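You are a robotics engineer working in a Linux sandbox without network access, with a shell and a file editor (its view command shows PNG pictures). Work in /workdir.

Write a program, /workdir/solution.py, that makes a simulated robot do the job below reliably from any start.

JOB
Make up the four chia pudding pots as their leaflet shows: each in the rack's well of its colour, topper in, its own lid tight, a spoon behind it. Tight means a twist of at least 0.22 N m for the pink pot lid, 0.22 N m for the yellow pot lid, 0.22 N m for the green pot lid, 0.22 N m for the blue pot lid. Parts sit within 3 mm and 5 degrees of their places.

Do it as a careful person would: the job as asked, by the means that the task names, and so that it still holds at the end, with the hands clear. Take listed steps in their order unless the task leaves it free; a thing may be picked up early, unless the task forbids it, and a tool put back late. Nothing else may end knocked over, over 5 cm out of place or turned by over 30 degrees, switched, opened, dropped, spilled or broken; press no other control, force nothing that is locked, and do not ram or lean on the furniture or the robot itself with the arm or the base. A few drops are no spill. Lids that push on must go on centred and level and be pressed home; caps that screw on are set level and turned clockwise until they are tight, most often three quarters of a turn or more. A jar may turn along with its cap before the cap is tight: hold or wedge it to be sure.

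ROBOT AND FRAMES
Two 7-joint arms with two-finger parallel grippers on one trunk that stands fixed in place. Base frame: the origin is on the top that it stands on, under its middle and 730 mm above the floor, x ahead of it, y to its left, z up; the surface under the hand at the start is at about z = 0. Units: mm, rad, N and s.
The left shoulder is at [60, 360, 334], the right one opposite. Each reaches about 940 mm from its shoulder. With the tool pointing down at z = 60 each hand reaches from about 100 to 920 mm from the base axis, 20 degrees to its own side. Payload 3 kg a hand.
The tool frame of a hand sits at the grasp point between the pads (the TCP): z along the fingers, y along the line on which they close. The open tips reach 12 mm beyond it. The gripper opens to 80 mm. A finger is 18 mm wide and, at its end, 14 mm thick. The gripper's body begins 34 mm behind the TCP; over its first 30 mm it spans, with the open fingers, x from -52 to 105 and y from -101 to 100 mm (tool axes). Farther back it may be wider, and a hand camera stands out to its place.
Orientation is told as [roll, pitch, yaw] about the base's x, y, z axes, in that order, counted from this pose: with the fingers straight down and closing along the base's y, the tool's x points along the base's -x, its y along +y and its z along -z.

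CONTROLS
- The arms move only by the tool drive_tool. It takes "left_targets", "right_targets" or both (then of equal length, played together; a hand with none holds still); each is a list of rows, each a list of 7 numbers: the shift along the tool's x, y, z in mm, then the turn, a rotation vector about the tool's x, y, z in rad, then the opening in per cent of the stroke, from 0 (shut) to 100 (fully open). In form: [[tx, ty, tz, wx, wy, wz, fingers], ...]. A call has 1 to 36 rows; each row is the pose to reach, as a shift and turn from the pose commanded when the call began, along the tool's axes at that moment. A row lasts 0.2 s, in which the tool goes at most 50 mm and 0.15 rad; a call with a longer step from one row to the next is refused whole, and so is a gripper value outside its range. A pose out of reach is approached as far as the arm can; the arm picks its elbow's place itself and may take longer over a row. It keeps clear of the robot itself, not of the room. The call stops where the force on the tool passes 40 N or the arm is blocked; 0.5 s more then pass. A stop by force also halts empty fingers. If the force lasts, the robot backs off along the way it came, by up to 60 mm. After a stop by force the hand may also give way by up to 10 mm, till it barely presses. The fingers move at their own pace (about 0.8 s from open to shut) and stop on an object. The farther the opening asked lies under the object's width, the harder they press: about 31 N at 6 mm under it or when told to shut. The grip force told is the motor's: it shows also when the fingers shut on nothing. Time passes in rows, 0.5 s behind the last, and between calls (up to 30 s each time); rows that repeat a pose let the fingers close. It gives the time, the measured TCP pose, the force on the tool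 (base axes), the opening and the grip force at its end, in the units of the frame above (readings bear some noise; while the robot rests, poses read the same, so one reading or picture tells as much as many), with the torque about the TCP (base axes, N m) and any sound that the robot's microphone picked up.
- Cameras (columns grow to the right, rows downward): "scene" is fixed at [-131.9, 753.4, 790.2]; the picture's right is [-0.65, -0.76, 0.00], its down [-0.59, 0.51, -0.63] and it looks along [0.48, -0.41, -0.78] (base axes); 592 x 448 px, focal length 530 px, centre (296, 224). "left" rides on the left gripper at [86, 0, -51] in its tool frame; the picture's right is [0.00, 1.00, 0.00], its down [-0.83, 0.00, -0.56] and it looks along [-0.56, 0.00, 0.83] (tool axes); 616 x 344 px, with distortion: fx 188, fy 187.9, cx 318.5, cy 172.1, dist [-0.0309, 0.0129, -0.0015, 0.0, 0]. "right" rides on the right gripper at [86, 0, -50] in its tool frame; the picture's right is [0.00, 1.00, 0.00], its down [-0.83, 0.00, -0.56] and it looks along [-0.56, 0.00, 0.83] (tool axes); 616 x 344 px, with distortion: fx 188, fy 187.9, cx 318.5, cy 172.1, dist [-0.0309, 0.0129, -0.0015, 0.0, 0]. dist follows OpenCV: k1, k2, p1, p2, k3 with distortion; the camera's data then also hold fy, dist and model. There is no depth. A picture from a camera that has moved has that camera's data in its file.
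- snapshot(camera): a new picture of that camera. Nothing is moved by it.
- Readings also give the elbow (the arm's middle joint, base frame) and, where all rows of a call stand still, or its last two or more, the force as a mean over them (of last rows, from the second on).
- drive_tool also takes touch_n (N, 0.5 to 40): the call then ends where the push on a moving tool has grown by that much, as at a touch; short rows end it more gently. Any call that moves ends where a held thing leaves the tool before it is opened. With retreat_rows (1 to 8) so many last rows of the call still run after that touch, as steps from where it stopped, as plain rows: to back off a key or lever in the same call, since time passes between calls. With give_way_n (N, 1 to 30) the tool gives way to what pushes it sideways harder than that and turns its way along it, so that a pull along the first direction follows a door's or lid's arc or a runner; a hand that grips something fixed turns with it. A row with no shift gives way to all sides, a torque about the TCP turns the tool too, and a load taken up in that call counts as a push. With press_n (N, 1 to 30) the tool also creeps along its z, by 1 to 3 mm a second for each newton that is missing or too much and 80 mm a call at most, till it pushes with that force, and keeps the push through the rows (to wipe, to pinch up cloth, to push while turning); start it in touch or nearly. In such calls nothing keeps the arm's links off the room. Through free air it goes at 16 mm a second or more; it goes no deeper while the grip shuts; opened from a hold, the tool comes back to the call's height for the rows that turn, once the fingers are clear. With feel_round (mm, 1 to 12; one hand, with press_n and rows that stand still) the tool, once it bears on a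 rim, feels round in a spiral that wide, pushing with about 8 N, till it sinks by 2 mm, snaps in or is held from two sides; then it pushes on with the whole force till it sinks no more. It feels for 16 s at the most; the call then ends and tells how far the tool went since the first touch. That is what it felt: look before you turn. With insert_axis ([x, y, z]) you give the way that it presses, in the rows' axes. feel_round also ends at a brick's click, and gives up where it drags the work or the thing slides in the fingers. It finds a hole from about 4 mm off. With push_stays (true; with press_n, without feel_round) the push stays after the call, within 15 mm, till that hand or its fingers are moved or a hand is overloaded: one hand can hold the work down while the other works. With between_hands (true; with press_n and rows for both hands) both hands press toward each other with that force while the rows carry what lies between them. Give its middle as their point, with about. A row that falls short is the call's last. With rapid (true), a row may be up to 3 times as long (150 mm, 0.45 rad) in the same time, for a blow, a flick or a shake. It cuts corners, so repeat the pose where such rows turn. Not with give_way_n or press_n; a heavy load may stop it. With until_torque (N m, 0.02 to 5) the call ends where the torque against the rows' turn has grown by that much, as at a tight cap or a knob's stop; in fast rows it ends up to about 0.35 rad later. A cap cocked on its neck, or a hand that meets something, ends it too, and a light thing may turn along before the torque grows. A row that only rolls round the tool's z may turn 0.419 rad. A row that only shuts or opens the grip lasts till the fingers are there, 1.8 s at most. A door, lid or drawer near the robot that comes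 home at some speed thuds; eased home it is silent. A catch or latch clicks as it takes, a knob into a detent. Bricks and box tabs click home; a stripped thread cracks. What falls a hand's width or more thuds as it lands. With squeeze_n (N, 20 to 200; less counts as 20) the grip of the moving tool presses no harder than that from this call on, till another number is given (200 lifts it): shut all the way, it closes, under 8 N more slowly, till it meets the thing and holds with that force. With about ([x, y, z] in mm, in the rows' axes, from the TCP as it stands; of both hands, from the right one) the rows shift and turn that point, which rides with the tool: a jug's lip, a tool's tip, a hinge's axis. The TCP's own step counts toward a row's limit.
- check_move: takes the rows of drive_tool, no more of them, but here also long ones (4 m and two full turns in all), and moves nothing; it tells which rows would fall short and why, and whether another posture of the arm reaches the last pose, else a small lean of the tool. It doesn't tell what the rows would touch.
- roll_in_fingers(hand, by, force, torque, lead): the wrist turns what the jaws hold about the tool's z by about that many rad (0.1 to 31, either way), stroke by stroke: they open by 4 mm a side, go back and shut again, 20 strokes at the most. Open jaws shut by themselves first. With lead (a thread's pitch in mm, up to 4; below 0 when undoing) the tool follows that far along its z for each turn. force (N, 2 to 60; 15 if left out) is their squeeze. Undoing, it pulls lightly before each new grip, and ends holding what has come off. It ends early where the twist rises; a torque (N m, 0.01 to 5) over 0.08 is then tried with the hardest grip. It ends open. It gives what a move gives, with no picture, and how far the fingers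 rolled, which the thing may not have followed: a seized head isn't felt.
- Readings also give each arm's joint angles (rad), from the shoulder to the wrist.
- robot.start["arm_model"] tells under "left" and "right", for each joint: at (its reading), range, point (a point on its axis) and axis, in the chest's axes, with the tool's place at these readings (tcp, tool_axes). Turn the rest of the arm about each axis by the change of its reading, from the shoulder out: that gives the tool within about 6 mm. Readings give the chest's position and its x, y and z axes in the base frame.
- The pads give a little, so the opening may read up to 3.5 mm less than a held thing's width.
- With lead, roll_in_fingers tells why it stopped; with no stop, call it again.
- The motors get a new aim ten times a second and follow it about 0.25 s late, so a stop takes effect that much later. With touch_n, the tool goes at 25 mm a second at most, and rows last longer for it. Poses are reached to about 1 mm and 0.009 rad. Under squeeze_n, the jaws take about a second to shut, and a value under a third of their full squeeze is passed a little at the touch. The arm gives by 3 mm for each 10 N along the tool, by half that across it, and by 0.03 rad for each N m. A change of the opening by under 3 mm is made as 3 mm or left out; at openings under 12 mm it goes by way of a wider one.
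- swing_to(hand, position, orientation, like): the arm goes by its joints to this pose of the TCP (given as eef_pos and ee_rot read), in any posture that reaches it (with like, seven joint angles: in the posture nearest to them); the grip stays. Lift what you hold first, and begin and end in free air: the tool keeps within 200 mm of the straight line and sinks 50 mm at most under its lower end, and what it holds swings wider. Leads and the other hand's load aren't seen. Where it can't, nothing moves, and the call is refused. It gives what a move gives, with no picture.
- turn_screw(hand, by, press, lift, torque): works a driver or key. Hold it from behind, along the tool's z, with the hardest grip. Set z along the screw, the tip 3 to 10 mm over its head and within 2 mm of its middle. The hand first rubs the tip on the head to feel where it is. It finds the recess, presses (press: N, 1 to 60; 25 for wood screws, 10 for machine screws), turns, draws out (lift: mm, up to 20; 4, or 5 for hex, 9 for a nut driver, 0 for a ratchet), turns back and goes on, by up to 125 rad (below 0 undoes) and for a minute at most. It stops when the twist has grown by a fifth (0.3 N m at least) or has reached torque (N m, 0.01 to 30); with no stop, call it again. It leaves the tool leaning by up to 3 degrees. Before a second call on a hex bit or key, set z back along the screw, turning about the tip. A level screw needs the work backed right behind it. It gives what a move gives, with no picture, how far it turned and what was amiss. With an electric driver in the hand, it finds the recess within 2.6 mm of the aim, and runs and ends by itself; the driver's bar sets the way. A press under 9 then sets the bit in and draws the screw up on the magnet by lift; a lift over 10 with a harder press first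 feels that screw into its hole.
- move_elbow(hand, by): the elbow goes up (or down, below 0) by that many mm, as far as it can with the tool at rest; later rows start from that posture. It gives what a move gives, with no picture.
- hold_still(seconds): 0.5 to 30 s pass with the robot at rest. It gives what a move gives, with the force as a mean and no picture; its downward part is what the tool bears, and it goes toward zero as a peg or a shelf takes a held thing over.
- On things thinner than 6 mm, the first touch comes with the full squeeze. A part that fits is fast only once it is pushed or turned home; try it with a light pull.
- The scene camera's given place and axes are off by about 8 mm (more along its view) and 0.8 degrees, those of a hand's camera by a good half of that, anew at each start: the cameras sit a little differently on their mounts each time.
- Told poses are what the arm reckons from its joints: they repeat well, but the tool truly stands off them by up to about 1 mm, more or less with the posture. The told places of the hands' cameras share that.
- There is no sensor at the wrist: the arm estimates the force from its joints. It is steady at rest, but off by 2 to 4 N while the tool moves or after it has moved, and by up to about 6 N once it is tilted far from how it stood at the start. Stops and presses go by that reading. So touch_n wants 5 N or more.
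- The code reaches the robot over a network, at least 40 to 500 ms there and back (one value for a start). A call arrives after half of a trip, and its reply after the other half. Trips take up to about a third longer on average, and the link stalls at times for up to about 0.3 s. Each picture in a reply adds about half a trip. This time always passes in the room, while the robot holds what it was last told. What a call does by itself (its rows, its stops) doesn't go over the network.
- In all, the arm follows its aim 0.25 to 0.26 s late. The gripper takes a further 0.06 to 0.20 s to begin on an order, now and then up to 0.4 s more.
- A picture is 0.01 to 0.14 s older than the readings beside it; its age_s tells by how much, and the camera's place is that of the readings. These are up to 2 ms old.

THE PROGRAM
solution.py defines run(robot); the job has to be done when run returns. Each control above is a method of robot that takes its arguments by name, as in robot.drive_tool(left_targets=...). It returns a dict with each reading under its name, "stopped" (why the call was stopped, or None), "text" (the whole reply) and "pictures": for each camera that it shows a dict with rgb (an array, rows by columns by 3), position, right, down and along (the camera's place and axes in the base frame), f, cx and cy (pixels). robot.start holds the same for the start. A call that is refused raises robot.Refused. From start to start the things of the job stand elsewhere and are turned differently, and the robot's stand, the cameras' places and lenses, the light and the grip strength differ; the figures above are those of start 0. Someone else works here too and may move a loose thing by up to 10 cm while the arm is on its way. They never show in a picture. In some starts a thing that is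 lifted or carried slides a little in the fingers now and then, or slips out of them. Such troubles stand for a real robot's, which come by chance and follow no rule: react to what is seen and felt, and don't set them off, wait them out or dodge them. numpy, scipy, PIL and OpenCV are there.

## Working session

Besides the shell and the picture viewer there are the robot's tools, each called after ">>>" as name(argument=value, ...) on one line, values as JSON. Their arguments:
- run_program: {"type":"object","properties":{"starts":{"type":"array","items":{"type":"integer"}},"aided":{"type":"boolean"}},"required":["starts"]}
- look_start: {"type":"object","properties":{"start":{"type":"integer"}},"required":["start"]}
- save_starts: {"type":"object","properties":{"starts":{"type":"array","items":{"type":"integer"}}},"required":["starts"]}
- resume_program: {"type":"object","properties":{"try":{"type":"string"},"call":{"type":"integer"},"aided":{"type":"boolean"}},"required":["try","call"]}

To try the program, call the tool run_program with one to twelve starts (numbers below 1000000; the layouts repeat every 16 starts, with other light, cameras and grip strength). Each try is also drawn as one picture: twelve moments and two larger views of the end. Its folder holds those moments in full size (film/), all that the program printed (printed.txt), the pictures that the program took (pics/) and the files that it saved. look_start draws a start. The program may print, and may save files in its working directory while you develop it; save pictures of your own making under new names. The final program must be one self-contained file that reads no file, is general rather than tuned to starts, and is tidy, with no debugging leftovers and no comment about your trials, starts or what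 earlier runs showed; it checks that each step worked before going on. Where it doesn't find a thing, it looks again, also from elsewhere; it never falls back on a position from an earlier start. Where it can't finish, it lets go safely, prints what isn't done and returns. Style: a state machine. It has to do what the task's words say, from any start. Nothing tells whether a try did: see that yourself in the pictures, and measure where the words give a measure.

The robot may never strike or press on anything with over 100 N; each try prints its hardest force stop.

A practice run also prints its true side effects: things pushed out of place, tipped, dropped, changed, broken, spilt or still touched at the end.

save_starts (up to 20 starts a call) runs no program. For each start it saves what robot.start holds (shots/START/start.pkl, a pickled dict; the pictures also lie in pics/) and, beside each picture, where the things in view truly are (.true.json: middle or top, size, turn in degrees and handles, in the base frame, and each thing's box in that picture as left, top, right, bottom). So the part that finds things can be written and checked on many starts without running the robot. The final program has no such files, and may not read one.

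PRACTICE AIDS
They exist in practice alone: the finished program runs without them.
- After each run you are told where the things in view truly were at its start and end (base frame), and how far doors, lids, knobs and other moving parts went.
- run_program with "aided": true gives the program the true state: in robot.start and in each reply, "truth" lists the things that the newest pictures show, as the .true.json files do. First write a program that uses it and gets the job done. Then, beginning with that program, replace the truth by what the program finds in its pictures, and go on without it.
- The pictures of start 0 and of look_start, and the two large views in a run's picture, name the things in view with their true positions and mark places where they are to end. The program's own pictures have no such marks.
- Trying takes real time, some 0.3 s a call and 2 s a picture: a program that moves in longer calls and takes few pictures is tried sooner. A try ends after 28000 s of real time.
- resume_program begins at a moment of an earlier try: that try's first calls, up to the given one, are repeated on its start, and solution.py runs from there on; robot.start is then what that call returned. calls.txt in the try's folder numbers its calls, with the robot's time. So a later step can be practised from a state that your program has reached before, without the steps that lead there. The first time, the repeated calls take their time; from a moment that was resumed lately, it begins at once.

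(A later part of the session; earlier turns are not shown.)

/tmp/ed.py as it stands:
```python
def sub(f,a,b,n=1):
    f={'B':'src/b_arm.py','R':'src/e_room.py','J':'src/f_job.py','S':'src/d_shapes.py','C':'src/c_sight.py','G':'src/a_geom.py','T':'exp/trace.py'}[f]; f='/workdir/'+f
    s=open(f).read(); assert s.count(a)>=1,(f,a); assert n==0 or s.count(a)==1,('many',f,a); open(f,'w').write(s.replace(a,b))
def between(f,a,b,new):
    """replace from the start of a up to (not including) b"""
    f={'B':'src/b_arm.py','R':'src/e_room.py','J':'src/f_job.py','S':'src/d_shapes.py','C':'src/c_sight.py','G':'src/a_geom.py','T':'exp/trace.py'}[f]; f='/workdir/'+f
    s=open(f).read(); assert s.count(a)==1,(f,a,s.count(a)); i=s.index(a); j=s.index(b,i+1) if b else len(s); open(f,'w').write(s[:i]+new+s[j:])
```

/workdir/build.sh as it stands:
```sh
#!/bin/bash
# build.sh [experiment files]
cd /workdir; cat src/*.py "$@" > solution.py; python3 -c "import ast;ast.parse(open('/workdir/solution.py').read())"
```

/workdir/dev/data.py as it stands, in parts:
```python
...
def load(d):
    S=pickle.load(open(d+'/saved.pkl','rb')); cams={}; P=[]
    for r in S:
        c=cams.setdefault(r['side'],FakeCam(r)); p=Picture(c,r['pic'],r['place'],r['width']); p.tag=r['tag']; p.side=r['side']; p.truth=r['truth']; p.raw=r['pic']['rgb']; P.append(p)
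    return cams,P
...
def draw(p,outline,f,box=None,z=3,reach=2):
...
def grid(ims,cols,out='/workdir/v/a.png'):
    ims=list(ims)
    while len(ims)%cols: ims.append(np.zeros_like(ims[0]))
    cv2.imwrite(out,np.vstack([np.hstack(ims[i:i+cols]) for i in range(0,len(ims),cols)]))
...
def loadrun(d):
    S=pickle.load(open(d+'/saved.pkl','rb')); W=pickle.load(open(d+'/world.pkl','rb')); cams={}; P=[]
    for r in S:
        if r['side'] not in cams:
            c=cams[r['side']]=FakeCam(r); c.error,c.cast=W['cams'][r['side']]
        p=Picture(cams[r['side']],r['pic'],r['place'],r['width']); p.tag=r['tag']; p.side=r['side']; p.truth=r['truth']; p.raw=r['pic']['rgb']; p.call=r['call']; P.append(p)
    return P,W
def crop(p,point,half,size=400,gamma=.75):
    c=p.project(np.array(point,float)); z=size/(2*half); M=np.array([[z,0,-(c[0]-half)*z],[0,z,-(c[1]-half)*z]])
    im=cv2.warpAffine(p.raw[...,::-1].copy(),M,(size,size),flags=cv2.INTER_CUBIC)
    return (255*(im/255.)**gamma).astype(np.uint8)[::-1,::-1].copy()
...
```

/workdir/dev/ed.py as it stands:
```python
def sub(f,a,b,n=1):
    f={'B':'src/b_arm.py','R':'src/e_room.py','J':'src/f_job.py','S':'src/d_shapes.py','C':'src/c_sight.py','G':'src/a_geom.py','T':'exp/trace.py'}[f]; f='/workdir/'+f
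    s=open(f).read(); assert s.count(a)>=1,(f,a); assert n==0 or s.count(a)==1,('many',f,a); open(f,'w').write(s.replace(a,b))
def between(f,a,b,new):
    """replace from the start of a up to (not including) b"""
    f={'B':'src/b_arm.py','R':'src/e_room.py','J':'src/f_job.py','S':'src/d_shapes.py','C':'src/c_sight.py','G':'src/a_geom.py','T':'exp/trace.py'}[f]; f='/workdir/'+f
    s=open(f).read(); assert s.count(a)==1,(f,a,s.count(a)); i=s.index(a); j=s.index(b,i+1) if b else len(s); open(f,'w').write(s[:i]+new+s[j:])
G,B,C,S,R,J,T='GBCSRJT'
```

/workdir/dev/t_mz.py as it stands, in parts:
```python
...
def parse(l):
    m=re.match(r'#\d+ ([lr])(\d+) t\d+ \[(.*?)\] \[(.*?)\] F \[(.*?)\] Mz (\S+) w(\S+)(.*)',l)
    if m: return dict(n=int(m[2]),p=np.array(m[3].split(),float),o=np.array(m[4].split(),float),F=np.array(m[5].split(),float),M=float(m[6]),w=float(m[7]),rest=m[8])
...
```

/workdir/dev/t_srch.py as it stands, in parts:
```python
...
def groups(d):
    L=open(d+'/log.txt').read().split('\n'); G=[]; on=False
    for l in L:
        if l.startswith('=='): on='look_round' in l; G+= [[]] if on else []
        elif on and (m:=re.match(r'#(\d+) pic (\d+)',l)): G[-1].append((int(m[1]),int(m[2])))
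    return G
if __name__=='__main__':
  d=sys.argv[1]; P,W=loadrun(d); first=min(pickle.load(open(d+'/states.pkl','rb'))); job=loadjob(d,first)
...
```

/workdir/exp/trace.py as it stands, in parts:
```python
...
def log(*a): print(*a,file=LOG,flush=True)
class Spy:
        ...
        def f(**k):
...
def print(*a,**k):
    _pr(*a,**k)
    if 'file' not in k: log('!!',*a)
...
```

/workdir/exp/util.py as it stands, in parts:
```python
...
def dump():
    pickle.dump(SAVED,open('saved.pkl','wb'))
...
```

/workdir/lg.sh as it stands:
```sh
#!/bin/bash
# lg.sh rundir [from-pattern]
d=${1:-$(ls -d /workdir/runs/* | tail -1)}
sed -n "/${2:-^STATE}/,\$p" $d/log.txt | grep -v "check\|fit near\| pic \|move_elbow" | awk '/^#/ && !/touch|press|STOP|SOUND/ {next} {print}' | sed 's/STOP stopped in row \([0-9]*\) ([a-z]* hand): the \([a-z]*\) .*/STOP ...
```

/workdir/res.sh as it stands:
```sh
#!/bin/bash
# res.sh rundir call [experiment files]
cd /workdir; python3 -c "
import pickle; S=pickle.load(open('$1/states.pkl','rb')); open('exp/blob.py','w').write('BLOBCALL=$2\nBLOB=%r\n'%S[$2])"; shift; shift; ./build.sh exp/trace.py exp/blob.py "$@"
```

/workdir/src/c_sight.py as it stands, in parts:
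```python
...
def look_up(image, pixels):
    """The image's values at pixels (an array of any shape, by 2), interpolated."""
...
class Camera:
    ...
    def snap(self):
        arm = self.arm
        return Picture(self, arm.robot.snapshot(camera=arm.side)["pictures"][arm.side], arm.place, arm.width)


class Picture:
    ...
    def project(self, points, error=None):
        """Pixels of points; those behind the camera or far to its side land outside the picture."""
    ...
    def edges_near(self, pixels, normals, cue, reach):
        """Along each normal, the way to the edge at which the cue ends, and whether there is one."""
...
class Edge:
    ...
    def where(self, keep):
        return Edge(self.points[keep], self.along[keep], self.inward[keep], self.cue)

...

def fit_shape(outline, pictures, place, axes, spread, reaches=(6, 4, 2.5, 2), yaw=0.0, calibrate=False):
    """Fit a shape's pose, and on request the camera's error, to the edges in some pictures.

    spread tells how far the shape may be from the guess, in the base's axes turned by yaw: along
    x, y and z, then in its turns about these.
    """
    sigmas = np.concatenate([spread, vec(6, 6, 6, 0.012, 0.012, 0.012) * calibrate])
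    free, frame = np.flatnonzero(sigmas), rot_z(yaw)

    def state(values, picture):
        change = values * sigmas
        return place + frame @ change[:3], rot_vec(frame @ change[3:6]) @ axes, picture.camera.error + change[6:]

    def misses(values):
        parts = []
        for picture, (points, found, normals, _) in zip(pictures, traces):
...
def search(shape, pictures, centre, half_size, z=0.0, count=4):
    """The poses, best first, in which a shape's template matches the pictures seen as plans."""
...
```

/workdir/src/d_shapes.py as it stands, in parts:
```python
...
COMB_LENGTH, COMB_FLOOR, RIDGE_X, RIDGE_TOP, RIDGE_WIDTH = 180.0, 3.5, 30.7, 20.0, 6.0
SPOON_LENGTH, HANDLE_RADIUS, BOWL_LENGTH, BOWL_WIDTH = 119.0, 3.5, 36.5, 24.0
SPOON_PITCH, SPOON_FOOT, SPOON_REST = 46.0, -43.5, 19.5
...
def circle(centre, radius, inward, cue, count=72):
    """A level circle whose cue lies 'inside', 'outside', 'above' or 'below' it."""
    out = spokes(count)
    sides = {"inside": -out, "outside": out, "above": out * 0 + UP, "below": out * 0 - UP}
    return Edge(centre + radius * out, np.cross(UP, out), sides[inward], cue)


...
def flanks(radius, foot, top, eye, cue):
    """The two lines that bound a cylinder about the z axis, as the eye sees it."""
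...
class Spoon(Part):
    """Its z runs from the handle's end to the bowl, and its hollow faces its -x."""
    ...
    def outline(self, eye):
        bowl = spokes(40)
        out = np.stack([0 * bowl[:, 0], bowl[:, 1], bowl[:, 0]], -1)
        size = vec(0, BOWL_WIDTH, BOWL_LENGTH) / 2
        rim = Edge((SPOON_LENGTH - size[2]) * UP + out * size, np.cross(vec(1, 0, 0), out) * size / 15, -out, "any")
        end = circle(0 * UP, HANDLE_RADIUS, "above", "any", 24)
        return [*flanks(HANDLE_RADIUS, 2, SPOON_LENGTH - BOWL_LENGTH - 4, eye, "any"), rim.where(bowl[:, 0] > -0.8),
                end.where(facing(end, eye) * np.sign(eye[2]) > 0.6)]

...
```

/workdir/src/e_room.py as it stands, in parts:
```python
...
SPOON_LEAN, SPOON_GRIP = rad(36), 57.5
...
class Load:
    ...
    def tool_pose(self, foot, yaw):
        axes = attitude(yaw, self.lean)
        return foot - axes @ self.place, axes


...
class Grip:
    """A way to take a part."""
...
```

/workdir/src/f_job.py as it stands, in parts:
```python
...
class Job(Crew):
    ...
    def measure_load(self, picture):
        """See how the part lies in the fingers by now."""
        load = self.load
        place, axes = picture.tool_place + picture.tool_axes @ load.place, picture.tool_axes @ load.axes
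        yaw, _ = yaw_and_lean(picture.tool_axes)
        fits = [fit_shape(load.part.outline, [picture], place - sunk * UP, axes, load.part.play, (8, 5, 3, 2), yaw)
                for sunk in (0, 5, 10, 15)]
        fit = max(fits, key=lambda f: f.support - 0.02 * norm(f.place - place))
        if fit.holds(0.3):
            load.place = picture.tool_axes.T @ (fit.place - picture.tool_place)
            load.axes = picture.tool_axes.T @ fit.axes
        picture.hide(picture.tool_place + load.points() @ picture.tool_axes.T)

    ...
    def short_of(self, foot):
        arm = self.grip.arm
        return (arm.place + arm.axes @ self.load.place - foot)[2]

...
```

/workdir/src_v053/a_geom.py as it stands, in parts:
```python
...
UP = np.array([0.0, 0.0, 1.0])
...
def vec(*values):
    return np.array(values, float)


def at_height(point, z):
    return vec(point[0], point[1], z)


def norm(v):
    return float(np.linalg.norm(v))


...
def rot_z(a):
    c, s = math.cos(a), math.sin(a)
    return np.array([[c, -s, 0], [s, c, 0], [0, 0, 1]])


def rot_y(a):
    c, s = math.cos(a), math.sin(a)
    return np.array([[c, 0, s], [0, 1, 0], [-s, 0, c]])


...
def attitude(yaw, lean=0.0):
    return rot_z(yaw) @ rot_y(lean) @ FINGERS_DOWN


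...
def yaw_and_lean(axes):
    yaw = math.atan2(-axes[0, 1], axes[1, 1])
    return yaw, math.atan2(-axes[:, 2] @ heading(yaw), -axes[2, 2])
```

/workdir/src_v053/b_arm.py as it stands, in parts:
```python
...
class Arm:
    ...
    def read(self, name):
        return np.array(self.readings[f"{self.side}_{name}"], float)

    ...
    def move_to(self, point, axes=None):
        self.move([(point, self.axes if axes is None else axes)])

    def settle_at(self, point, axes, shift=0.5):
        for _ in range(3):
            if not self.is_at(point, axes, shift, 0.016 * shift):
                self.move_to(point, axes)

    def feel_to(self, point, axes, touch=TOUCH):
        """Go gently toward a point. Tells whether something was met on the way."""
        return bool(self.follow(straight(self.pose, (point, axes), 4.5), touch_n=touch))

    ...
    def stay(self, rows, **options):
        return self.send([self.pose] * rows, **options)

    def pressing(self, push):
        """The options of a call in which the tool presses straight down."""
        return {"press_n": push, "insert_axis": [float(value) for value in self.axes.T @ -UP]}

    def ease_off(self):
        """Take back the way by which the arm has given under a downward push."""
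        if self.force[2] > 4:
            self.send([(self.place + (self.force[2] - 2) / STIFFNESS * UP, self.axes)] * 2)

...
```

View /workdir/v/a.png

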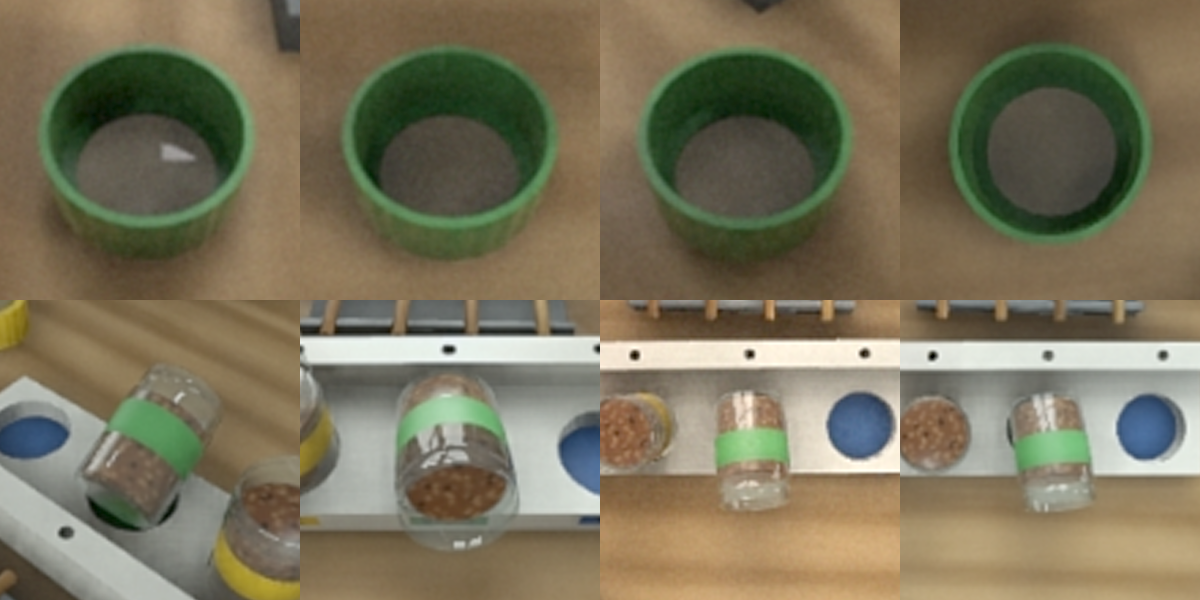

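```bash
cd /workdir && ./lg.sh runs/054_start1056 "== insert spoon behind the pink" | grep -v "^#.*touch_n=5\|short_of" | head -50 | cut -c1-120; grep -n "== insert spoon behind the pink" -A400 runs/054_start1056/log.txt | grep "short_of" | awk '{printf "%s ",$NF}' | head -c 900; echo; python3 - <<'E'
exec(open('/workdir/dev/data.py').read())
ims=[]
P,W=loadrun('runs/054_start1056')
for i in (56,57,58,59,61,62,63,65): ims.append(crop(P[i],(368,377,70) if i>56 else (470,319,20),90,320))
grid(ims,4)
E
```

```text
== insert spoon behind the pink pot
   fit spoon [366.7 380.4  84.1] d [ 0.   0.1 -1.6] tilt 0.8 sup 0.39 n 24
   fit spoon [366.5 380.8  81.9] d [-0.2  0.5  1.2] tilt 0.4 sup 0.08 n 5
   fit spoon [366.6 380.6  72.8] d [-0.1  0.3 -2.9] tilt 0.5 sup 0.45 n 33
   fit spoon [366.7 380.3  72.4] d [0.  0.  1.8] tilt 0.3 sup 0.43 n 32
   measure_load [47.9  0.1 35.7] lean -54.1
   fit rack [327.  248.    0.6] d [ 0.9 -1.6  0.6] tilt 0.0 sup 0.88 n 379
   aim [368.1 376.8  29.4]
   fit spoon [382.8 319.6 195.3] d [-0.   0.   1.4] tilt 54.1 sup 0.41 n 23
   fit spoon [383.1 319.1 187.6] d [ 0.2 -0.4 -1.4] tilt 54.1 sup 0.51 n 33
   fit spoon [382.9 319.1 186.5] d [ 0.1 -0.4  2.5] tilt 54.1 sup 0.57 n 37
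   fit spoon [382.9 318.9 183.5] d [ 0.1 -0.6  4.5] tilt 54.1 sup 0.41 n 27
   measure_load [47.8  0.6 43.2] lean -54.1
   fit rack [327.7 248.1   0. ] d [-3.3  0.1  0. ] tilt 0.0 sup 0.74 n 247
   fit rack [299.  257.4   0. ] d [ 0.  -0.5  0. ] tilt 0.0 sup 0.09 n 41
   fit rack [327.7 248.1   0. ] d [0.7 0.2 0. ] tilt 0.0 sup 0.74 n 247
   look_past_load [327.7 248.1   0. ]
   fit spoon [368.9 376.1  84.9] d [ 0.1 -0.2 -0.3] tilt 1.8 sup 0.46 n 31
   fit spoon [368.8 376.3  80. ] d [ 0.  -0.  -0.1] tilt 1.2 sup 0.49 n 35
   fit spoon [368.8 376.2  76.7] d [ 0.1 -0.2  1.6] tilt 1.3 sup 0.44 n 35
   fit spoon [368.7 376.5  71.5] d [-0.1  0.2  1.3] tilt 0.9 sup 0.53 n 47
   measure_load [48.   0.8 43.3] lean -54.1
   aim [368.7 377.   29.9]
#623 l3 t1114 [374.5 381.2 100. ] [-150.   -54.2] F [-1.2 -2.3  3.3] Mz 0.02 w6.6 touch_n=9 STOP force
#629 l3 t1120 [373.3 380.6 100. ] [-150.1  -54. ] F [-1.5 -1.3  2.6] Mz -0.02 w6.6 touch_n=9 STOP force
#635 l3 t1127 [375.6 381.8  99.9] [-149.8  -54.2] F [-2.2 -2.5  1.3] Mz -0.12 w6.6 touch_n=9 STOP force
#641 l3 t1134 [375.4 380.5 100. ] [-149.7  -53.7] F [-1.6 -2.9  1.8] Mz -0.09 w6.6 touch_n=9 STOP force
#645 l3 t1138 [372.7 381.4 100.1] [-149.8  -54.2] F [-0.2 -2.6  1.9] Mz -0.08 w6.6 touch_n=9 STOP force
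#649 l3 t1143 [374.4 383.3 100.1] [-149.9  -54.1] F [-2.1 -2.4  1. ] Mz 0.06 w6.6 touch_n=9 STOP force
#653 l3 t1148 [374.9 379.4 100.1] [-149.9  -53.7] F [-1.1 -0.9  1.7] Mz 0.04 w6.6 touch_n=9 STOP force
#657 l3 t1152 [372.8 379.3 100.3] [-149.8  -54.1] F [-3.8 -2.3  3.3] Mz -0.06 w6.6 touch_n=9 STOP force
#663 l3 t1159 [376.4 382.9 100.1] [-149.8  -54.1] F [-3.9 -1.5  1. ] Mz -0.03 w6.6 touch_n=9 STOP force
#669 l3 t1165 [373.6 382.9  99.9] [-150.4  -54.1] F [-4.7 -2.8  0.8] Mz 0.02 w6.6 touch_n=9 STOP force
#675 l3 t1172 [371.2 380.7 100. ] [-149.9  -54.1] F [-0.7 -2.2  1.1] Mz -0.23 w6.6 touch_n=9 STOP force
#680 l3 t1177 [377.2 381.  100.1] [-150.   -54.1] F [-3.8 -1.5  1.9] Mz 0.08 w6.6 touch_n=9 STOP force
#684 l3 t1182 [374.6 378.8 100.2] [-149.9  -54.1] F [-2.5 -3.6  3.8] Mz -0.01 w6.6 touch_n=9 STOP force
#690 l3 t1188 [372.5 383.1 100.1] [-150.2  -54.2] F [-2.8 -1.5  2. ] Mz 0.19 w6.6 touch_n=9 STOP force
#696 l3 t1195 [371.3 380.2 100. ] [-149.8  -54.1] F [-1.1 -2.7  0.6] Mz 0.01 w6.6 touch_n=9 STOP force
#702 l3 t1202 [376.  383.2 100.1] [-150.1  -54. ] F [-2.8 -1.4  1.5] Mz 0.15 w6.6 touch_n=9 STOP force
#706 l3 t1206 [376.9 379.6 100.1] [-150.   -53.8] F [-0.7 -3.1  3.5] Mz -0.11 w6.6 touch_n=9 STOP force
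#710 l3 t1211 [374.1 382.2 100.1] [-150.1  -53.8] F [-2.2 -3.5  1.4] Mz 0.03 w6.6 touch_n=9 STOP force
#714 l3 t1215 [374.2 380.3 100.2] [-150.1  -54.1] F [-0.8 -3.1  0.8] Mz -0.07 w6.6 touch_n=9 STOP force
#718 l3 t1220 [378.4 381.9 100.2] [-150.   -54.1] F [-1.1 -0.5  2.8] Mz 0.21 w6.6 touch_n=9 STOP force
#722 l3 t1224 [372.  382.2 100.1] [-150.1  -53.8] F [-0.9 -2.5  2. ] Mz 0.05 w6.6 touch_n=9 STOP force
#726 l3 t1229 [372.1 379.  100.1] [-150.1  -53.7] F [-0.4 -1.5  2.8] Mz 0.17 w6.6 touch_n=9 STOP force
#731 l3 t1234 [373.6 378.1 100.2] [-150.1  -53.8] F [-0.3 -3.8  0.4] Mz -0.14 w6.6 touch_n=9 STOP force
#736 l3 t1240 [377.7 383.4 100.2] [-150.1  -53.8] F [-2.1 -2.4  2.4] Mz -0.05 w6.6 touch_n=9 STOP force
#745 l3 t1250 [371.5 378.  100. ] [-149.9  -54.1] F [-1.5 -2.4  3.6] Mz 0.00 w6.6 touch_n=9 STOP force
#750 l3 t1255 [375.2 384.3 100.1] [-149.8  -54.1] F [-2.1 -1.5  2.2] Mz 0.04 w6.6 touch_n=9 STOP force
#754 l3 t1260 [376.1 380.2 100.1] [-149.8  -54.2] F [-1.2 -3.   3.2] Mz -0.12 w6.6 touch_n=9 STOP force
9.4 9.4 9.9 9.9 10.7 10.7 10.6 10.6 9.0 9.0 10.8 10.8 10.7 10.7 10.7 10.7 10.8 10.8 10.6 10.6 10.8 10.8 10.9 10.9 10.7 10.7 10.8 10.8 9.7 9.7 10.8 10.8 10.9 10.9 10.7 10.7 10.8 10.8 10.8 10.8 10.9 10.9 10.7 10.7 10.9 10.9 10.9 10.9 10.7 10.7 10.7 10.7 10.9 10.9 10.7 10.7 10.7 10.7 10.9 10.9 5.8 5.8 5.8 5.8 5.7 5.7 5.7 5.7 5.9 5.9 5.9 5.9 5.8 5.8 6.1 6.1 5.9 5.9 5.7 5.7 5.8 5.8 5.9 5.9 6.0 6.0 5.9 5.9 5.8 5.8 5.9 5.9 5.8 5.8 5.8 5.8 7.6 6.0 6.0 6.0 5.8 5.8 5.8 5.8 5.9 5.9 5.9 5.9 10.0 10.0 5.8 5.8 5.9 5.9 5.9 
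```

View /workdir/v/a.png

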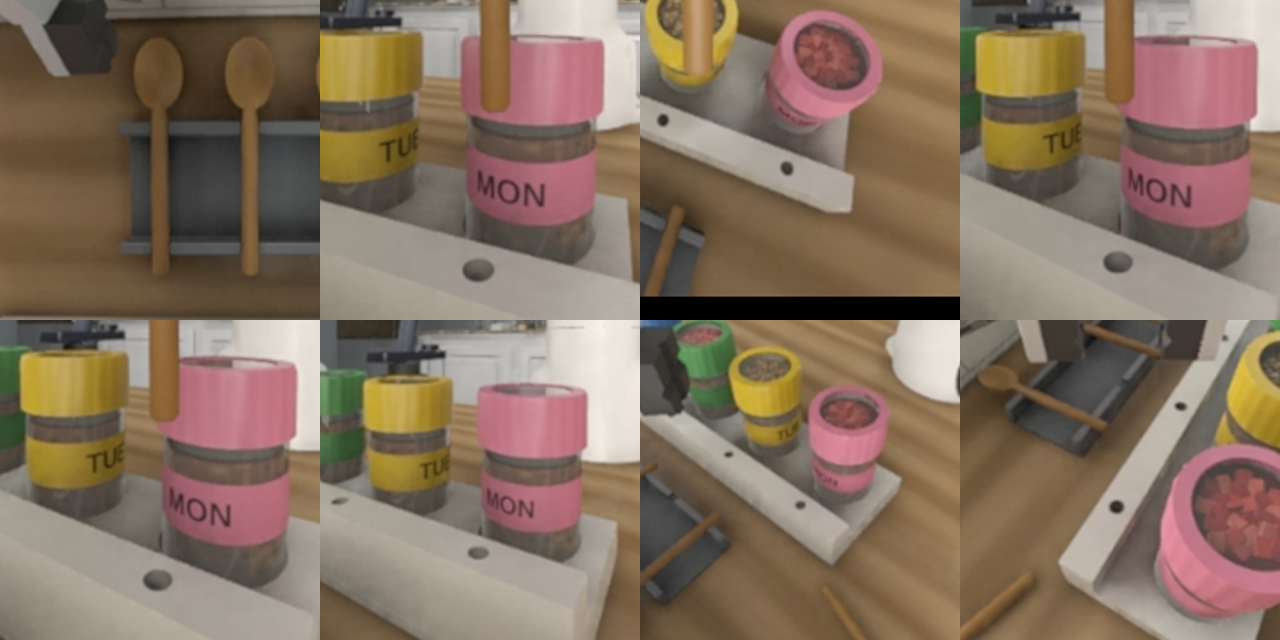

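```bash
cd /workdir && cat dev/t_peck.py | head -20; cat > dev/t_spoon.py <<'E'
exec(open('/workdir/dev/data.py').read())
import re
np.set_printoptions(precision=1,suppress=True,linewidth=200)
def cases(d):
    L=open(d+'/log.txt').read().split('\n'); out=[]; cur=None
    for l in L:
        if l.startswith('=='):
            cur=None
            if l.startswith('== insert spoon'): cur=dict(pics=[],pecks=[],name=l[27:33]); out.append(cur)
        elif cur is not None:
            if (m:=re.match(r'#(\d+) pic (\d+)',l)): cur['pics'].append(int(m[2]))
            if 'touch_n=5' in l: cur['pecks'].append([float(v) for v in re.search(r'\[(.*?)\]',l)[1].split()])
            if l.startswith('   aim') and 'aim' not in cur: cur['aim']=vec(*map(float,re.search(r'\[(.*?)\]',l)[1].split()))
    return out
def nominal():
    s=Spoon(0); s.place=vec(0,0,0); s.axes=rot_y(math.pi/2); g=Grip(0,None,s,0,SPOON_LEAN); return g.load()
def widths(p,load):
    """per station along the handle: middle's and half width's error in px"""
    place,axes=p.tool_place+p.tool_axes@load.place,p.tool_axes@load.axes
    eye=axes.T@(p.eye-place); res=[]
    for e in flanks(HANDLE_RADIUS,2,50,eye,'any'):
        px,ah,ins=(p.project(place+(e.points+s)@axes.T) for s in (0,.2*e.along,.2*e.inward))
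        n=(ah-px)[:,::-1]*(1,-1); n/=np.linalg.norm(n,axis=1,keepdims=True); n*=np.where((n*(ins-px)).sum(1,keepdims=True)>0,-1,1)
        w,g=p.edges_near(px,n,'any',5); res.append((np.where(g&(look_up(p.clear,px)>.5),w,np.nan),px))
    W=np.linalg.norm(res[0][1]-res[1][1],axis=1)
    return (res[0][0]+res[1][0])/W,W
if __name__=='__main__':
  for d in sys.argv[1:]:
    P,W=loadrun(d); out=d[-4:]
    for c in cases(d):
        for i in c['pics'][:-1]:
            r,Wd=widths(P[i],nominal())
            out+=' | %d n%d %s'%(i,len(c['pecks']),np.array([100*np.nanmedian(x) if np.isfinite(x).sum()>2 else np.nan for x in (r[:8],r[8:16],r[16:])]).round())
    print(out)
E
python3 dev/t_spoon.py runs/054_start* 2>&1 | grep -v Warn
```

```text
import sys,re,numpy as np,math
num=lambda s:[float(x) for x in re.findall(r'-?\d+\.?\d*',s)]
for d in sys.argv[1:]:
    L=open(d+'/log.txt').read().split('\n'); i=0; out=[]
    while i<len(L):
        if L[i].startswith('== insert spoon'):
            j=i+1; pecks=[]; ml=None; near=''
            while j<len(L) and not L[j].startswith(('STATE','==','!!')):
                l=L[j]
                if 'measure_load' in l and ml is None: ml=num(l)
                if 'fit near' in l and not near: near=l.split('sup')[1]
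                if 'touch_n=5' in l:
                    b=re.findall(r'\[([^\]]*)\]',l); pecks.append((np.array(num(b[0])),num(b[1])[0],l.split()[1][0]))
                j+=1
            if pecks:
                y=math.radians(pecks[0][1]); dd=pecks[-1][0]-pecks[0][0]
                out.append('%s%4.0f n%d%s (%.1f,%.1f)'%(pecks[0][2],pecks[0][1],len(pecks),'F' if L[j].startswith('!!') else '',dd[0]*math.cos(y)+dd[1]*math.sin(y),-dd[0]*math.sin(y)+dd[1]*math.cos(y)))
            i=j
        else: i+=1
    print(d[-4:],' | '.join(out))
1045 | 62 n1 [12. 13. 15.] | 67 n1 [12. 11. 11.] | 71 n1 [13. 14. 18.] | 75 n1 [13. 13. 13.]
1050 | 57 n1 [ 6. 13. 14.] | 61 n3 [11. 12. 11.] | 65 n1 [15. 14. 13.] | 69 n1 [10. 13. 23.]
1055 | 62 n1 [12. 14. 18.] | 67 n1 [12. 11. 18.] | 71 n1 [16. 12. 16.] | 76 n2 [ 7. 12. 15.]
1056 | 57 n61 [15. 14. 17.] | 58 n61 [22. 13.  7.] | 59 n61 [14. 14. 14.] | 60 n61 [15. 19.  2.] | 61 n61 [14. 14. 15.] | 73 n2 [12. 13. 14.] | 77 n1 [14. 14. 13.] | 82 n1 [ 8. 10. 11.]
1057 | 115 n1 [14. 16.  7.] | 120 n3 [16. 16. 15.] | 125 n1 [15. 15. 16.]
1058 | 61 n1 [10. 14. 16.] | 66 n1 [12. 12. 17.] | 71 n1 [11. 19. 29.] | 76 n1 [18. 16. 17.]
1059 | 69 n1 [17. 16. 16.] | 73 n1 [8. 9. 9.] | 77 n1 [10.  8. 10.] | 81 n1 [12. 11. 21.]
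1060 | 62 n1 [ 7. 12. 16.] | 66 n1 [12. 11. 11.] | 72 n2 [38. 15. 14.] | 76 n1 [11. 10. 14.]
1061 | 57 n1 [10. 12. 17.] | 62 n1 [12. 11. 18.] | 67 n1 [13. 14. 14.] | 71 n1 [12. 12. 33.]
1062 | 63 n1 [11. 14. 14.] | 69 n1 [12. 14. 16.] | 74 n1 [14. 15. 16.] | 78 n1 [11. 11. 12.]
1063 | 83 n1 [10. 15. 15.] | 88 n1 [15. 16. 25.] | 93 n1 [10. 15. 16.]
1064 | 66 n1 [11.  9.  7.] | 72 n1 [11.  7.  7.] | 76 n2 [8. 7. 7.] | 80 n1 [12. 10. 15.]
```

```bash
cd /workdir && python3 - <<'E'
import sys
sys.argv=['x']
exec(open('/workdir/dev/t_spoon.py').read().split("if __name__")[0])
c=cases('runs/054_start1056')[0]; A=np.array(c['pecks'])
for lo,hi in ((0,30),(30,60)):
    B=A[lo:hi]; print(np.c_[B[:,:2]-B[0,:2],np.median(B[:,2])-B[:,2]].T)
for d in sorted(glob.glob('runs/05[2-4]_*')):
    for c in cases(d):
        if 1<len(c['pecks'])<30:
            B=np.array(c['pecks']); print(d[-4:],np.c_[np.hypot(*(B[:,:2]-B[-1,:2]).T),B[:,2]-B[-1,2]][:-1].T.round(1).tolist())
E
grep -n "== insert spoon behind the pink" -A22 runs/054_start1056/log.txt | grep "^7\(10\|15\)" | cut -c1-330; grep -A12 "^#513 " runs/054_start1056/calls.txt | head; sed -n 498p runs/054_start1056/calls.txt
```

```text
[[ 0.   0.7 -1.3  0.7  0.1  2.4 -0.8 -2.1  3.3 -0.1  2.2  2.5 -2.1 -1.   0.7  1.2 -2.7 -2.1  1.5 -0.2  4.4 -3.2  1.8  1.6 -1.1 -3.3 -0.9  3.8 -1.7  2.5]
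 [ 0.   0.3 -0.2  1.3 -0.4  1.   1.4 -0.4 -0.7 -1.7 -0.7  1.9  1.  -1.9 -1.1  1.9 -0.6 -2.  -2.3  2.8  0.8  0.7  0.5  3.2  0.9 -1.7 -2.8  2.6  2.8 -2. ]
 [ 1.3  0.8  0.   0.1  1.7 -0.1  0.   0.  -0.1  0.1 -0.1 -0.2  0.  -0.1  1.  -0.1 -0.2  0.  -0.1 -0.1 -0.2  0.  -0.2 -0.2  0.   0.  -0.2  0.   0.  -0.2]]
[[ 0.  -1.4  1.   0.9 -1.9 -0.3  0.2 -1.7  1.6 -1.1 -3.3  2.4 -0.2 -2.2 -3.2  1.3  2.2 -0.7 -0.6  3.8 -2.6 -2.5 -1.   3.   2.2 -3.   0.3  1.6 -2.8  1.8]
 [ 0.  -0.7  0.4 -0.8  0.   2.  -2.  -2.   1.5  1.5 -0.6 -0.3 -2.5  1.7 -1.1  1.8 -1.8  0.8 -1.   0.5  0.8 -2.4 -3.2  2.   0.8 -3.3  2.9 -1.2  0.5 -2.4]
 [ 0.1  0.1  0.2  0.1  0.   0.   0.  -0.2  0.   0.2  0.1  0.  -0.1  0.   0.1  0.   0.   0.  -1.7 -0.1  0.   0.  -0.1 -0.1 -4.1  0.1  0.   0.   0.1  0. ]]
1030 [[1.0], [9.9]]
1033 [[1.1], [8.9]]
1034 [[3.0, 5.2, 2.8, 1.6, 4.0, 5.2, 2.4, 3.8, 1.9, 5.4, 6.4, 0.6, 3.8, 3.9, 4.3, 3.0, 2.5, 4.3, 4.3, 3.3, 5.5, 3.6, 1.8, 5.9, 2.0, 5.8], [11.4, 11.3, 11.3, 11.3, 11.4, 11.2, 11.5, 11.1, 11.3, 11.4, 11.3, 11.5, 11.2, 11.2, 11.3, 11.2, 11.5, 11.3, 11.3, 11.1, 11.3, 11.3, 11.1, 11.3, 11.3, 11.1]]
1034 [[0.7], [10.0]]
1036 [[1.0, 1.5, 1.7, 0.5, 3.4, 3.0, 1.9], [9.8, 9.8, 10.0, 9.7, 11.1, 11.2, 11.1]]
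1043 [[1.8], [10.3]]
1049 [[1.6], [13.3]]
1050 [[1.9, 3.2, 3.6, 1.7, 2.1, 1.6, 5.3, 3.1, 4.4, 4.9], [9.9, 10.0, 9.8, 9.6, 9.8, 9.7, 9.6, 9.6, 9.8, 9.5]]
1051 [[1.9, 1.2], [9.5, 9.5]]
1051 [[1.3, 2.1], [9.0, 9.4]]
1053 [[2.2, 0.7, 2.5, 3.4, 1.3], [10.3, 9.1, 10.3, 10.2, 8.6]]
1053 [[1.4, 2.4, 1.3, 1.6, 2.4, 2.6], [9.3, 10.4, 9.3, 10.4, 10.4, 10.4]]
1050 [[0.8, 2.1], [11.0, 10.8]]
1055 [[0.7], [9.4]]
1056 [[1.3], [10.3]]
1057 [[1.4, 3.6], [8.8, 10.0]]
1060 [[1.2], [10.2]]
1064 [[1.3], [4.7]]
710-#498 l5 t980 [368.7 377.1  98.6] [-160.3  -54.2] F [-1.7 -2.1  0.7] Mz -0.06 w6.6 touch_n=5 STOP stopped in row 3 (left hand): the force on the tool changed by as much as was asked; the commanded pose now lies on the row's line, as far along as the tool got
715-#501 l5 t983 [369.4 377.4  99.1] [-159.9  -53.9] F [-1.6 -2.8  0.4] Mz -0.13 w6.6 touch_n=5 STOP stopped in row 3 (left hand): the force on the tool changed by as much as was asked; the commanded pose now lies on the row's line, as far along as the tool got
498 980.0 s drive_tool
```

```bash
cd /workdir && grep -n "^STATE\|^== " runs/054_start1056/log.txt | grep -B2 "insert spoon behind the pink"; cat > exp/e40.py <<'E'
def _lower(self, foot, yaw):
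    arm, load, depth = self.grip.arm, self.load, Spoon.entry - Spoon.seat
    for mode in ('push','round'):
      for off in ((0,0),(1,0),(-1,0),(0,1),(0,-1),(2.5,0),(-2.5,0),(0,2.5),(0,-2.5)):
        point, axes = load.tool_pose(foot+rot_z(yaw)@vec(*off,0), yaw)
        arm.settle_at(point + (depth + 4) * UP, axes); p0=arm.place
        t=arm.feel_to(point, axes, 5); s1=self.short_of(foot); 
        if t and mode=='push': arm.feel_to(at_height(arm.place, point[2]), arm.axes, 10)
        if t and mode=='round': arm.stay(2, feel_round=3, **arm.pressing(8)); log(arm.readings['text'][:400])
        s2=self.short_of(foot)
        log('RES',mode,off,(p0-foot)[:2],'%.1f %.1f'%(s1,s2),(arm.place-foot)[:2],arm.force,arm.width)
        arm.ease_off()
        arm.move_to(at_height(arm.place,point[2]+depth+4))
      arm.move_to(arm.place+40*UP); self.measure_load(arm.camera.snap())
    raise KeyError
Job.lower_spoon=_lower
E
```

```text
683:STATE 481
684:== fetch spoon behind the pink pot
695:== insert spoon behind the pink pot
```

```bash
cd /workdir && ./res.sh runs/054_start1056 481 exp/e40.py
```

```text
(no output)
```

>>> resume_program(try="054_start1056", call=481)

```text
start 1056: the program ran to its end; ended at 1186 s after 107 calls; force stops 5, the hardest at 42 N; side effects: cp spoon1 is still touched; picture: runs/055_start1056/film.png
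truly, at the start (base frame, mm): white pot rack middle [323.0, 250.0, 20.0], turned -90.0 degrees; pink pudding pot middle [370.0, -64.0, 39.0], turned -104.0 degrees; strawberry topper middle [281.0, -59.0, 13.0], turned 85.0 degrees; bamboo spoon middle [470.0, 319.0, 20.0], turned 90.0 degrees; yellow pudding pot middle [441.0, 415.0, 39.0], turned -78.0 degrees; granola topper middle [213.0, 480.0, 13.0], turned -117.0 degrees; bamboo spoon middle [470.0, 273.0, 20.0], turned 90.0 degrees; green pudding pot middle [310.0, 547.0, 39.0], turned 106.0 degrees; strawberry topper middle [345.0, 470.0, 13.0], turned -93.0 degrees; bamboo spoon middle [471.0, 227.0, 20.0], turned 90.0 degrees; blue pudding pot middle [429.0, 97.0, 39.0], turned -107.0 degrees; granola topper middle [323.0, 11.0, 13.0], turned -89.0 degrees; bamboo spoon middle [471.0, 181.0, 20.0], turned 90.0 degrees; yellow pot lid middle [153.0, 148.0, 14.0], turned -113.0 degrees; green pot lid middle [506.0, -87.0, 14.0], turned 72.0 degrees; blue pot lid middle [460.0, 560.0, 14.0], turned -71.0 degrees
truly, at the end (base frame, mm): white pot rack middle [324.0, 245.0, 20.0], turned -90.0 degrees; pink pudding pot middle [309.0, 374.0, 45.0], turned 87.0 degrees; yellow pudding pot middle [310.0, 288.0, 45.0], turned 173.0 degrees; bamboo spoon middle [367.0, 375.0, 150.0], turned -60.0 degrees; green pudding pot middle [310.0, 202.0, 45.0], turned -34.0 degrees; strawberry topper middle [309.0, 374.0, 84.0], turned 147.0 degrees; bamboo spoon middle [471.0, 227.0, 20.0], turned 90.0 degrees; blue pudding pot middle [310.0, 115.0, 45.0], turned 177.0 degrees; bamboo spoon middle [471.0, 181.0, 20.0], turned 90.0 degrees; pink pot lid middle [309.0, 374.0, 86.0], turned 33.0 degrees; yellow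 pot lid middle [310.0, 288.0, 86.0], turned 111.0 degrees; green pot lid middle [310.0, 202.0, 86.0], turned -126.0 degrees; blue pot lid middle [310.0, 115.0, 86.0], turned 45.0 degrees; grey spoon comb middle [455.0, 250.0, 10.0], turned -90.0 degrees; pudding leaflet middle [631.0, 219.0, 89.0], turned -89.0 degrees; black crossbar middle [220.0, -450.0, 17.0], turned -90.0 degrees
Traceback (most recent call last):
  File "solution.py", line 2143, in run
    try: (globals().get('experiment') or Job.run)(job)
         ~~~~~~~~~~~~~~~~~~~~~~~~~~~~~~~~~~~~~~~~^^^^^
  File "solution.py", line 1567, in run
    state = states[state]()
  File "solution.py", line 2098, in new
    r=old(self,*a,**k)
  File "solution.py", line 1822, in insert
    if lower(*self.aim(doubt)):
       ~~~~~^^^^^^^^^^^^^^^^^^
  File "solution.py", line 2164, in _lower
    raise KeyError
KeyError
```

```bash
cd /workdir && grep "RES\|measure_load\|aim" runs/055_start1056/log.txt | cut -c1-130; grep -A1 "feel_round" runs/055_start1056/log.txt | grep -v "^#\|^--" | cut -c1-330 | head -5; grep -i "felt\|feel" runs/055_start1056/log.txt | grep -v "^#" | cut -c1-300 | head
```

```text
   measure_load [48.  -0.6 35.9] lean -54.1
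   aim [368.5 377.1  29.7]
RES push (0, 0) [ 1.5 -0.2] 0.6 0.6 [1.  0.1] [-1.1 -3.1  1.1] 6.6
RES push (1, 0) [ 0.7 -0.7] 0.5 0.5 [ 0.3 -0.4] [-3.9 -4.4  1.5] 6.6
RES push (-1, 0) [2.2 0.5] 10.2 0.2 [1.2 0.2] [-2.4 -0.7  1.1] 6.6
RES push (0, 1) [ 2.1 -0.3] 8.6 0.3 [ 1.4 -0.7] [-3.6 -1.6  0.3] 6.6
RES push (0, -1) [0.2 0.7] 0.8 0.8 [0.9 0.3] [-2.8 -3.4  1.1] 6.6
RES push (2.5, 0) [-0.8 -0.7] 10.3 10.3 [-0.8 -0.6] [-1.7 -2.   1.8] 6.6
RES push (-2.5, 0) [3.7 1.4] 10.3 10.3 [3.4 2. ] [-1.7 -1.8  1.3] 6.6
RES push (0, 2.5) [ 2.7 -2. ] 10.3 10.3 [ 2.9 -2.1] [-0.3 -2.2  1.5] 6.6
RES push (0, -2.5) [0.1 2.5] 10.3 10.2 [0.4 2.3] [-3.  -2.7  0.2] 6.6
   measure_load [52.3 -0.3 39. ] lean -54.1
RES round (0, 0) [0.8 0.5] 0.1 0.1 [ 1.1 -0. ] [-1.1 -2.7  2.5] 6.6
RES round (1, 0) [-0.  -0.4] 4.1 -29.3 [ 1.6 -3.1] [2.5 1.6 7.6] 6.6
RES round (-1, 0) [1.9 1.1] 4.8 4.8 [4.8 1. ] [-2.8 -1.3  7.7] 6.6
RES round (0, 1) [ 1.6 -0.7] 4.6 -29.2 [-0.5 -3.1] [-2.5 -3.9  2.9] 6.6
RES round (0, -1) [0.7 1.1] 4.5 -29.5 [-1.9 -2.8] [-3.1 -1.2  0.9] 6.6
RES round (2.5, 0) [-1.5 -0.7] 4.5 -29.4 [-2.4 -2.7] [-3.1 -2.5  2.2] 6.6
RES round (-2.5, 0) [3.1 1.3] 4.8 4.4 [ 3.2 -1.1] [ 0.1 -2.3  6.5] 6.6
RES round (0, 2.5) [ 2.6 -2. ] 4.6 4.6 [ 2.4 -4.7] [-0.3 -1.1  7.3] 6.6
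RES round (0, -2.5) [-0.6  2.1] 4.6 4.4 [ 0.1 -0.4] [-0.3 -0.6  7.1] 6.6
   measure_load [54.7 -0.2 40.7] lean -54.1
    if lower(*self.aim(doubt)):
    if lower(*self.aim(doubt)):
     []
     []
     []
     []
     []
```

```bash
cd /workdir && cat > dev/t_spoon2.py <<'E'
import sys
A=sys.argv[1:]; sys.argv=['x']
exec(open('/workdir/dev/t_spoon.py').read().split("if __name__")[0])
D=[]
for d in sorted(glob.glob('runs/054_*')):
    P,W=loadrun(d)
    for c in cases(d):
        D+=[(d[-4:],i,P[i]) for i in c['pics'][:-1]]
pickle.dump([(a,b,p.raw,p.tool_place) for a,b,p in D[:1]],open('/tmp/x.pkl','wb'))
load=nominal(); print(load.place)
def fits(p,sunks=(0,5,10,15)):
    place,axes=p.tool_place+p.tool_axes@load.place,p.tool_axes@load.axes; yaw,_=yaw_and_lean(p.tool_axes)
    F=[fit_shape(load.part.outline,[p],place-s*UP,axes,load.part.play,(8,5,3,2),yaw) for s in sunks]
    return place,axes,F
if __name__=='__main__':
  for HANDLE_RADIUS in (3.5,3.75,3.9,4.05):
    S=[]; Z=[]
    for a,b,p in D:
        place,axes,F=fits(p); f=max(F,key=lambda f:f.support-.02*norm(f.place-place)); S.append(F[0].support); Z.append((f.place-place)@axes[:,2])
    print(HANDLE_RADIUS,np.percentile(S,[0,10,50,90]).round(2).tolist(),np.sort(Z).round(1)[[0,1,2,3,4,5,10,25,-5,-1]])
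  HANDLE_RADIUS=3.9; ims=[]
  for a,b,p in D[::5][:8]:
    place,axes,F=fits(p); f=F[0]; c=p.project(f.place+8*f.axes[:,2]); ims.append(draw(p,load.part.outline,f,(c[0]-30,c[1]-30,60,60),5))
  grid(ims,4)
E
python3 dev/t_spoon2.py
```

```text
[45.8  0.  34.8]
3.5 [0.21, 0.35, 0.56, 0.76] [-9.2 -6.9 -6.9 -6.6 -6.  -5.1 -4.  -2.2 -0.7  0.3]
3.75 [0.61, 0.7, 0.86, 0.96] [-7.8 -6.6 -5.4 -5.3 -4.1 -2.9 -2.7 -1.8 -0.6  0.6]
3.9 [0.68, 0.85, 0.95, 1.0] [-6.1 -5.3 -4.1 -3.4 -2.9 -2.8 -2.6 -1.7 -0.5  0.5]
4.05 [0.68, 0.82, 0.94, 1.0] [-6.7 -6.3 -4.7 -4.  -3.4 -3.2 -2.6 -1.9 -0.9 -0.4]
```

View /workdir/v/a.png

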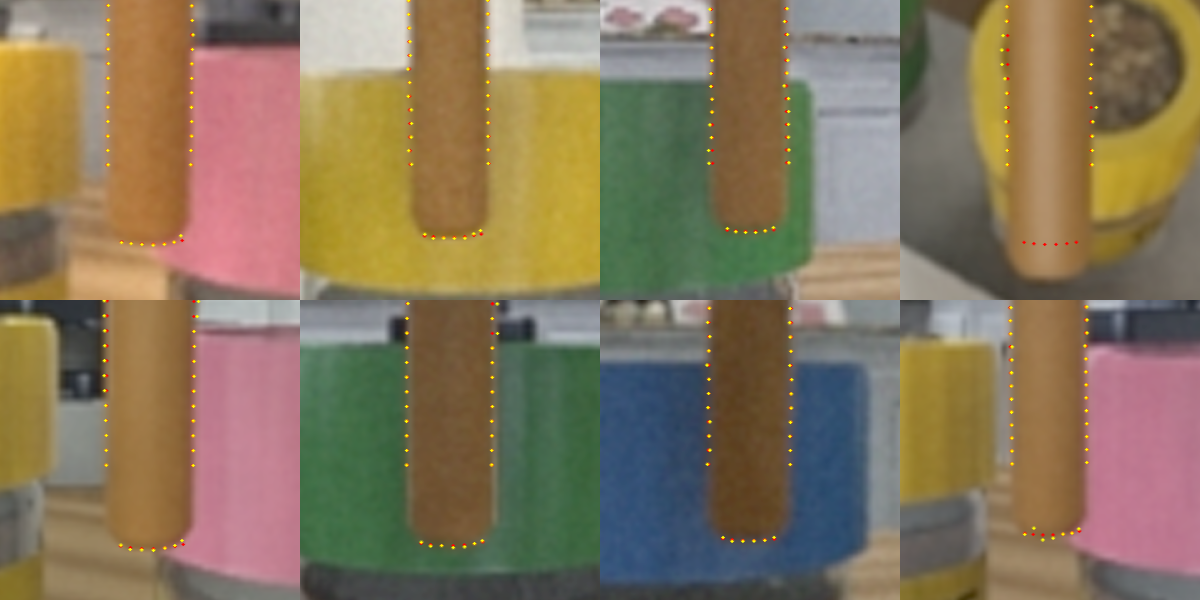

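```bash
cd /workdir && python3 - <<'E'
exec(open('/workdir/dev/ed.py').read())
sub(C,'reaches=(6, 4, 2.5, 2), yaw=0.0, calibrate=False):','reaches=(6, 4, 2.5, 2), frame=np.eye(3), calibrate=False):')
sub(C,'''    spread tells how far the shape may be from the guess, in the base's axes turned by yaw: along
    x, y and z, then in its turns about these.''','''    spread tells how far the shape may be from the guess: along the frame's x, y and z, then in its
    turns about these.''')
sub(C,'free, frame = np.flatnonzero(sigmas), rot_z(yaw)','free = np.flatnonzero(sigmas)')
sub(J,'''        yaw, _ = yaw_and_lean(picture.tool_axes)
        fits = [fit_shape(load.part.outline, [picture], place - sunk * UP, axes, load.part.play, (8, 5, 3, 2), yaw)
                for sunk in (0, 5, 10, 15)]
''','''        frame = picture.tool_axes @ attitude(0, load.lean).T
        fits = [fit_shape(load.part.outline, [picture], start, axes, load.part.play, (8, 5, 3, 2), frame)
                for start in place - np.outer((0, 5, 10, 15), frame[:, 2])]
''')
sub(S,'119.0, 3.5, 36.5, 24.0','119.0, 3.95, 36.5, 24.0')
sub(S,'''        end = circle(0 * UP, HANDLE_RADIUS, "above", "any", 24)
        return [*flanks(HANDLE_RADIUS, 2, SPOON_LENGTH - BOWL_LENGTH - 4, eye, "any"), rim''','''        end = circle(0 * UP, HANDLE_RADIUS - 1, "above", "any", 48)
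        return [*flanks(HANDLE_RADIUS, -3, SPOON_LENGTH - BOWL_LENGTH - 4, eye, "any"), rim''')
E
cat > dev/t_spoon2.py <<'E'
import sys
A=sys.argv[1:]; sys.argv=['x']
exec(open('/workdir/dev/t_spoon.py').read().split("if __name__")[0])
D=[]
for d in sorted(glob.glob('runs/05[345]_*')):
    P,W=loadrun(d)
    for c in cases(d):
        D+=[(d[-4:],i,P[i]) for i in c['pics'][:-1]]
load=nominal(); print(load.place,len(D))
R_=[]
for a,b,p in D:
    place,axes=p.tool_place+p.tool_axes@load.place,p.tool_axes@load.axes; frame=p.tool_axes@attitude(0,load.lean).T
    F=[fit_shape(load.part.outline,[p],s,axes,load.part.play,(8,5,3,2),frame) for s in place-np.outer((0,5,10,15),frame[:,2])]
    f=max(F,key=lambda f:f.support-.02*norm(f.place-place)); R_.append(((f.place-place)@frame,f,a,b,p,[round(x.support,2) for x in F]))
R_.sort(key=lambda r:r[0][2]); print(np.array([r[0][2] for r in R_]).round(1)); ims=[]
for d,f,a,b,p,s in R_[:6]+R_[-2:]:
    print(a,b,d,s); c=p.project(f.place+4*f.axes[:,2]); ims.append(draw(p,load.part.outline,f,(c[0]-30,c[1]-30,60,60),5))
grid(ims,4)
E
python3 dev/t_spoon2.py
```

```text
[45.8  0.  34.8] 98
[-3.8 -3.5 -3.4 -3.3 -3.2 -3.2 -3.2 -3.2 -3.1 -3.1 -3.1 -3.  -3.  -3.  -3.  -3.  -3.  -3.  -2.9 -2.8 -2.8 -2.8 -2.8 -2.7 -2.7 -2.6 -2.6 -2.6 -2.6 -2.6 -2.5 -2.5 -2.5 -2.5 -2.5 -2.5 -2.4 -2.4 -2.4
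 -2.4 -2.4 -2.4 -2.4 -2.3 -2.3 -2.2 -2.2 -2.2 -2.2 -2.1 -2.1 -2.1 -2.1 -2.  -2.  -2.  -2.  -1.9 -1.9 -1.9 -1.9 -1.9 -1.8 -1.8 -1.7 -1.7 -1.7 -1.6 -1.6 -1.6 -1.5 -1.5 -1.5 -1.5 -1.4 -1.4 -1.4 -1.3
 -1.3 -1.3 -1.3 -1.3 -1.3 -1.2 -1.2 -1.2 -1.2 -1.1 -1.1 -1.1 -1.1 -0.9 -0.8 -0.7 -0.7 -0.6 -0.3 -0.2]
1057 120 [-0.   0.6 -3.8] [np.float64(0.99), np.float64(0.99), np.float64(0.9), np.float64(0.79)]
1048 64 [-0.  -0.4 -3.5] [np.float64(0.95), np.float64(0.95), np.float64(0.82), np.float64(0.8)]
1050 72 [ 0.   0.8 -3.4] [np.float64(0.96), np.float64(0.99), np.float64(0.85), np.float64(0.81)]
1053 61 [-0.   0.1 -3.3] [np.float64(1.0), np.float64(1.0), np.float64(0.92), np.float64(0.86)]
1056 77 [-0.  -0.3 -3.2] [np.float64(0.92), np.float64(0.92), np.float64(0.81), np.float64(0.82)]
1062 63 [-0.   0.6 -3.2] [np.float64(0.99), np.float64(0.99), np.float64(0.8), np.float64(0.76)]
1045 144 [-0.   0.5 -0.3] [np.float64(0.97), np.float64(0.91), np.float64(0.85), np.float64(0.77)]
1042 80 [-0.   0.7 -0.2] [np.float64(1.0), np.float64(0.87), np.float64(0.84), np.float64(0.81)]
```

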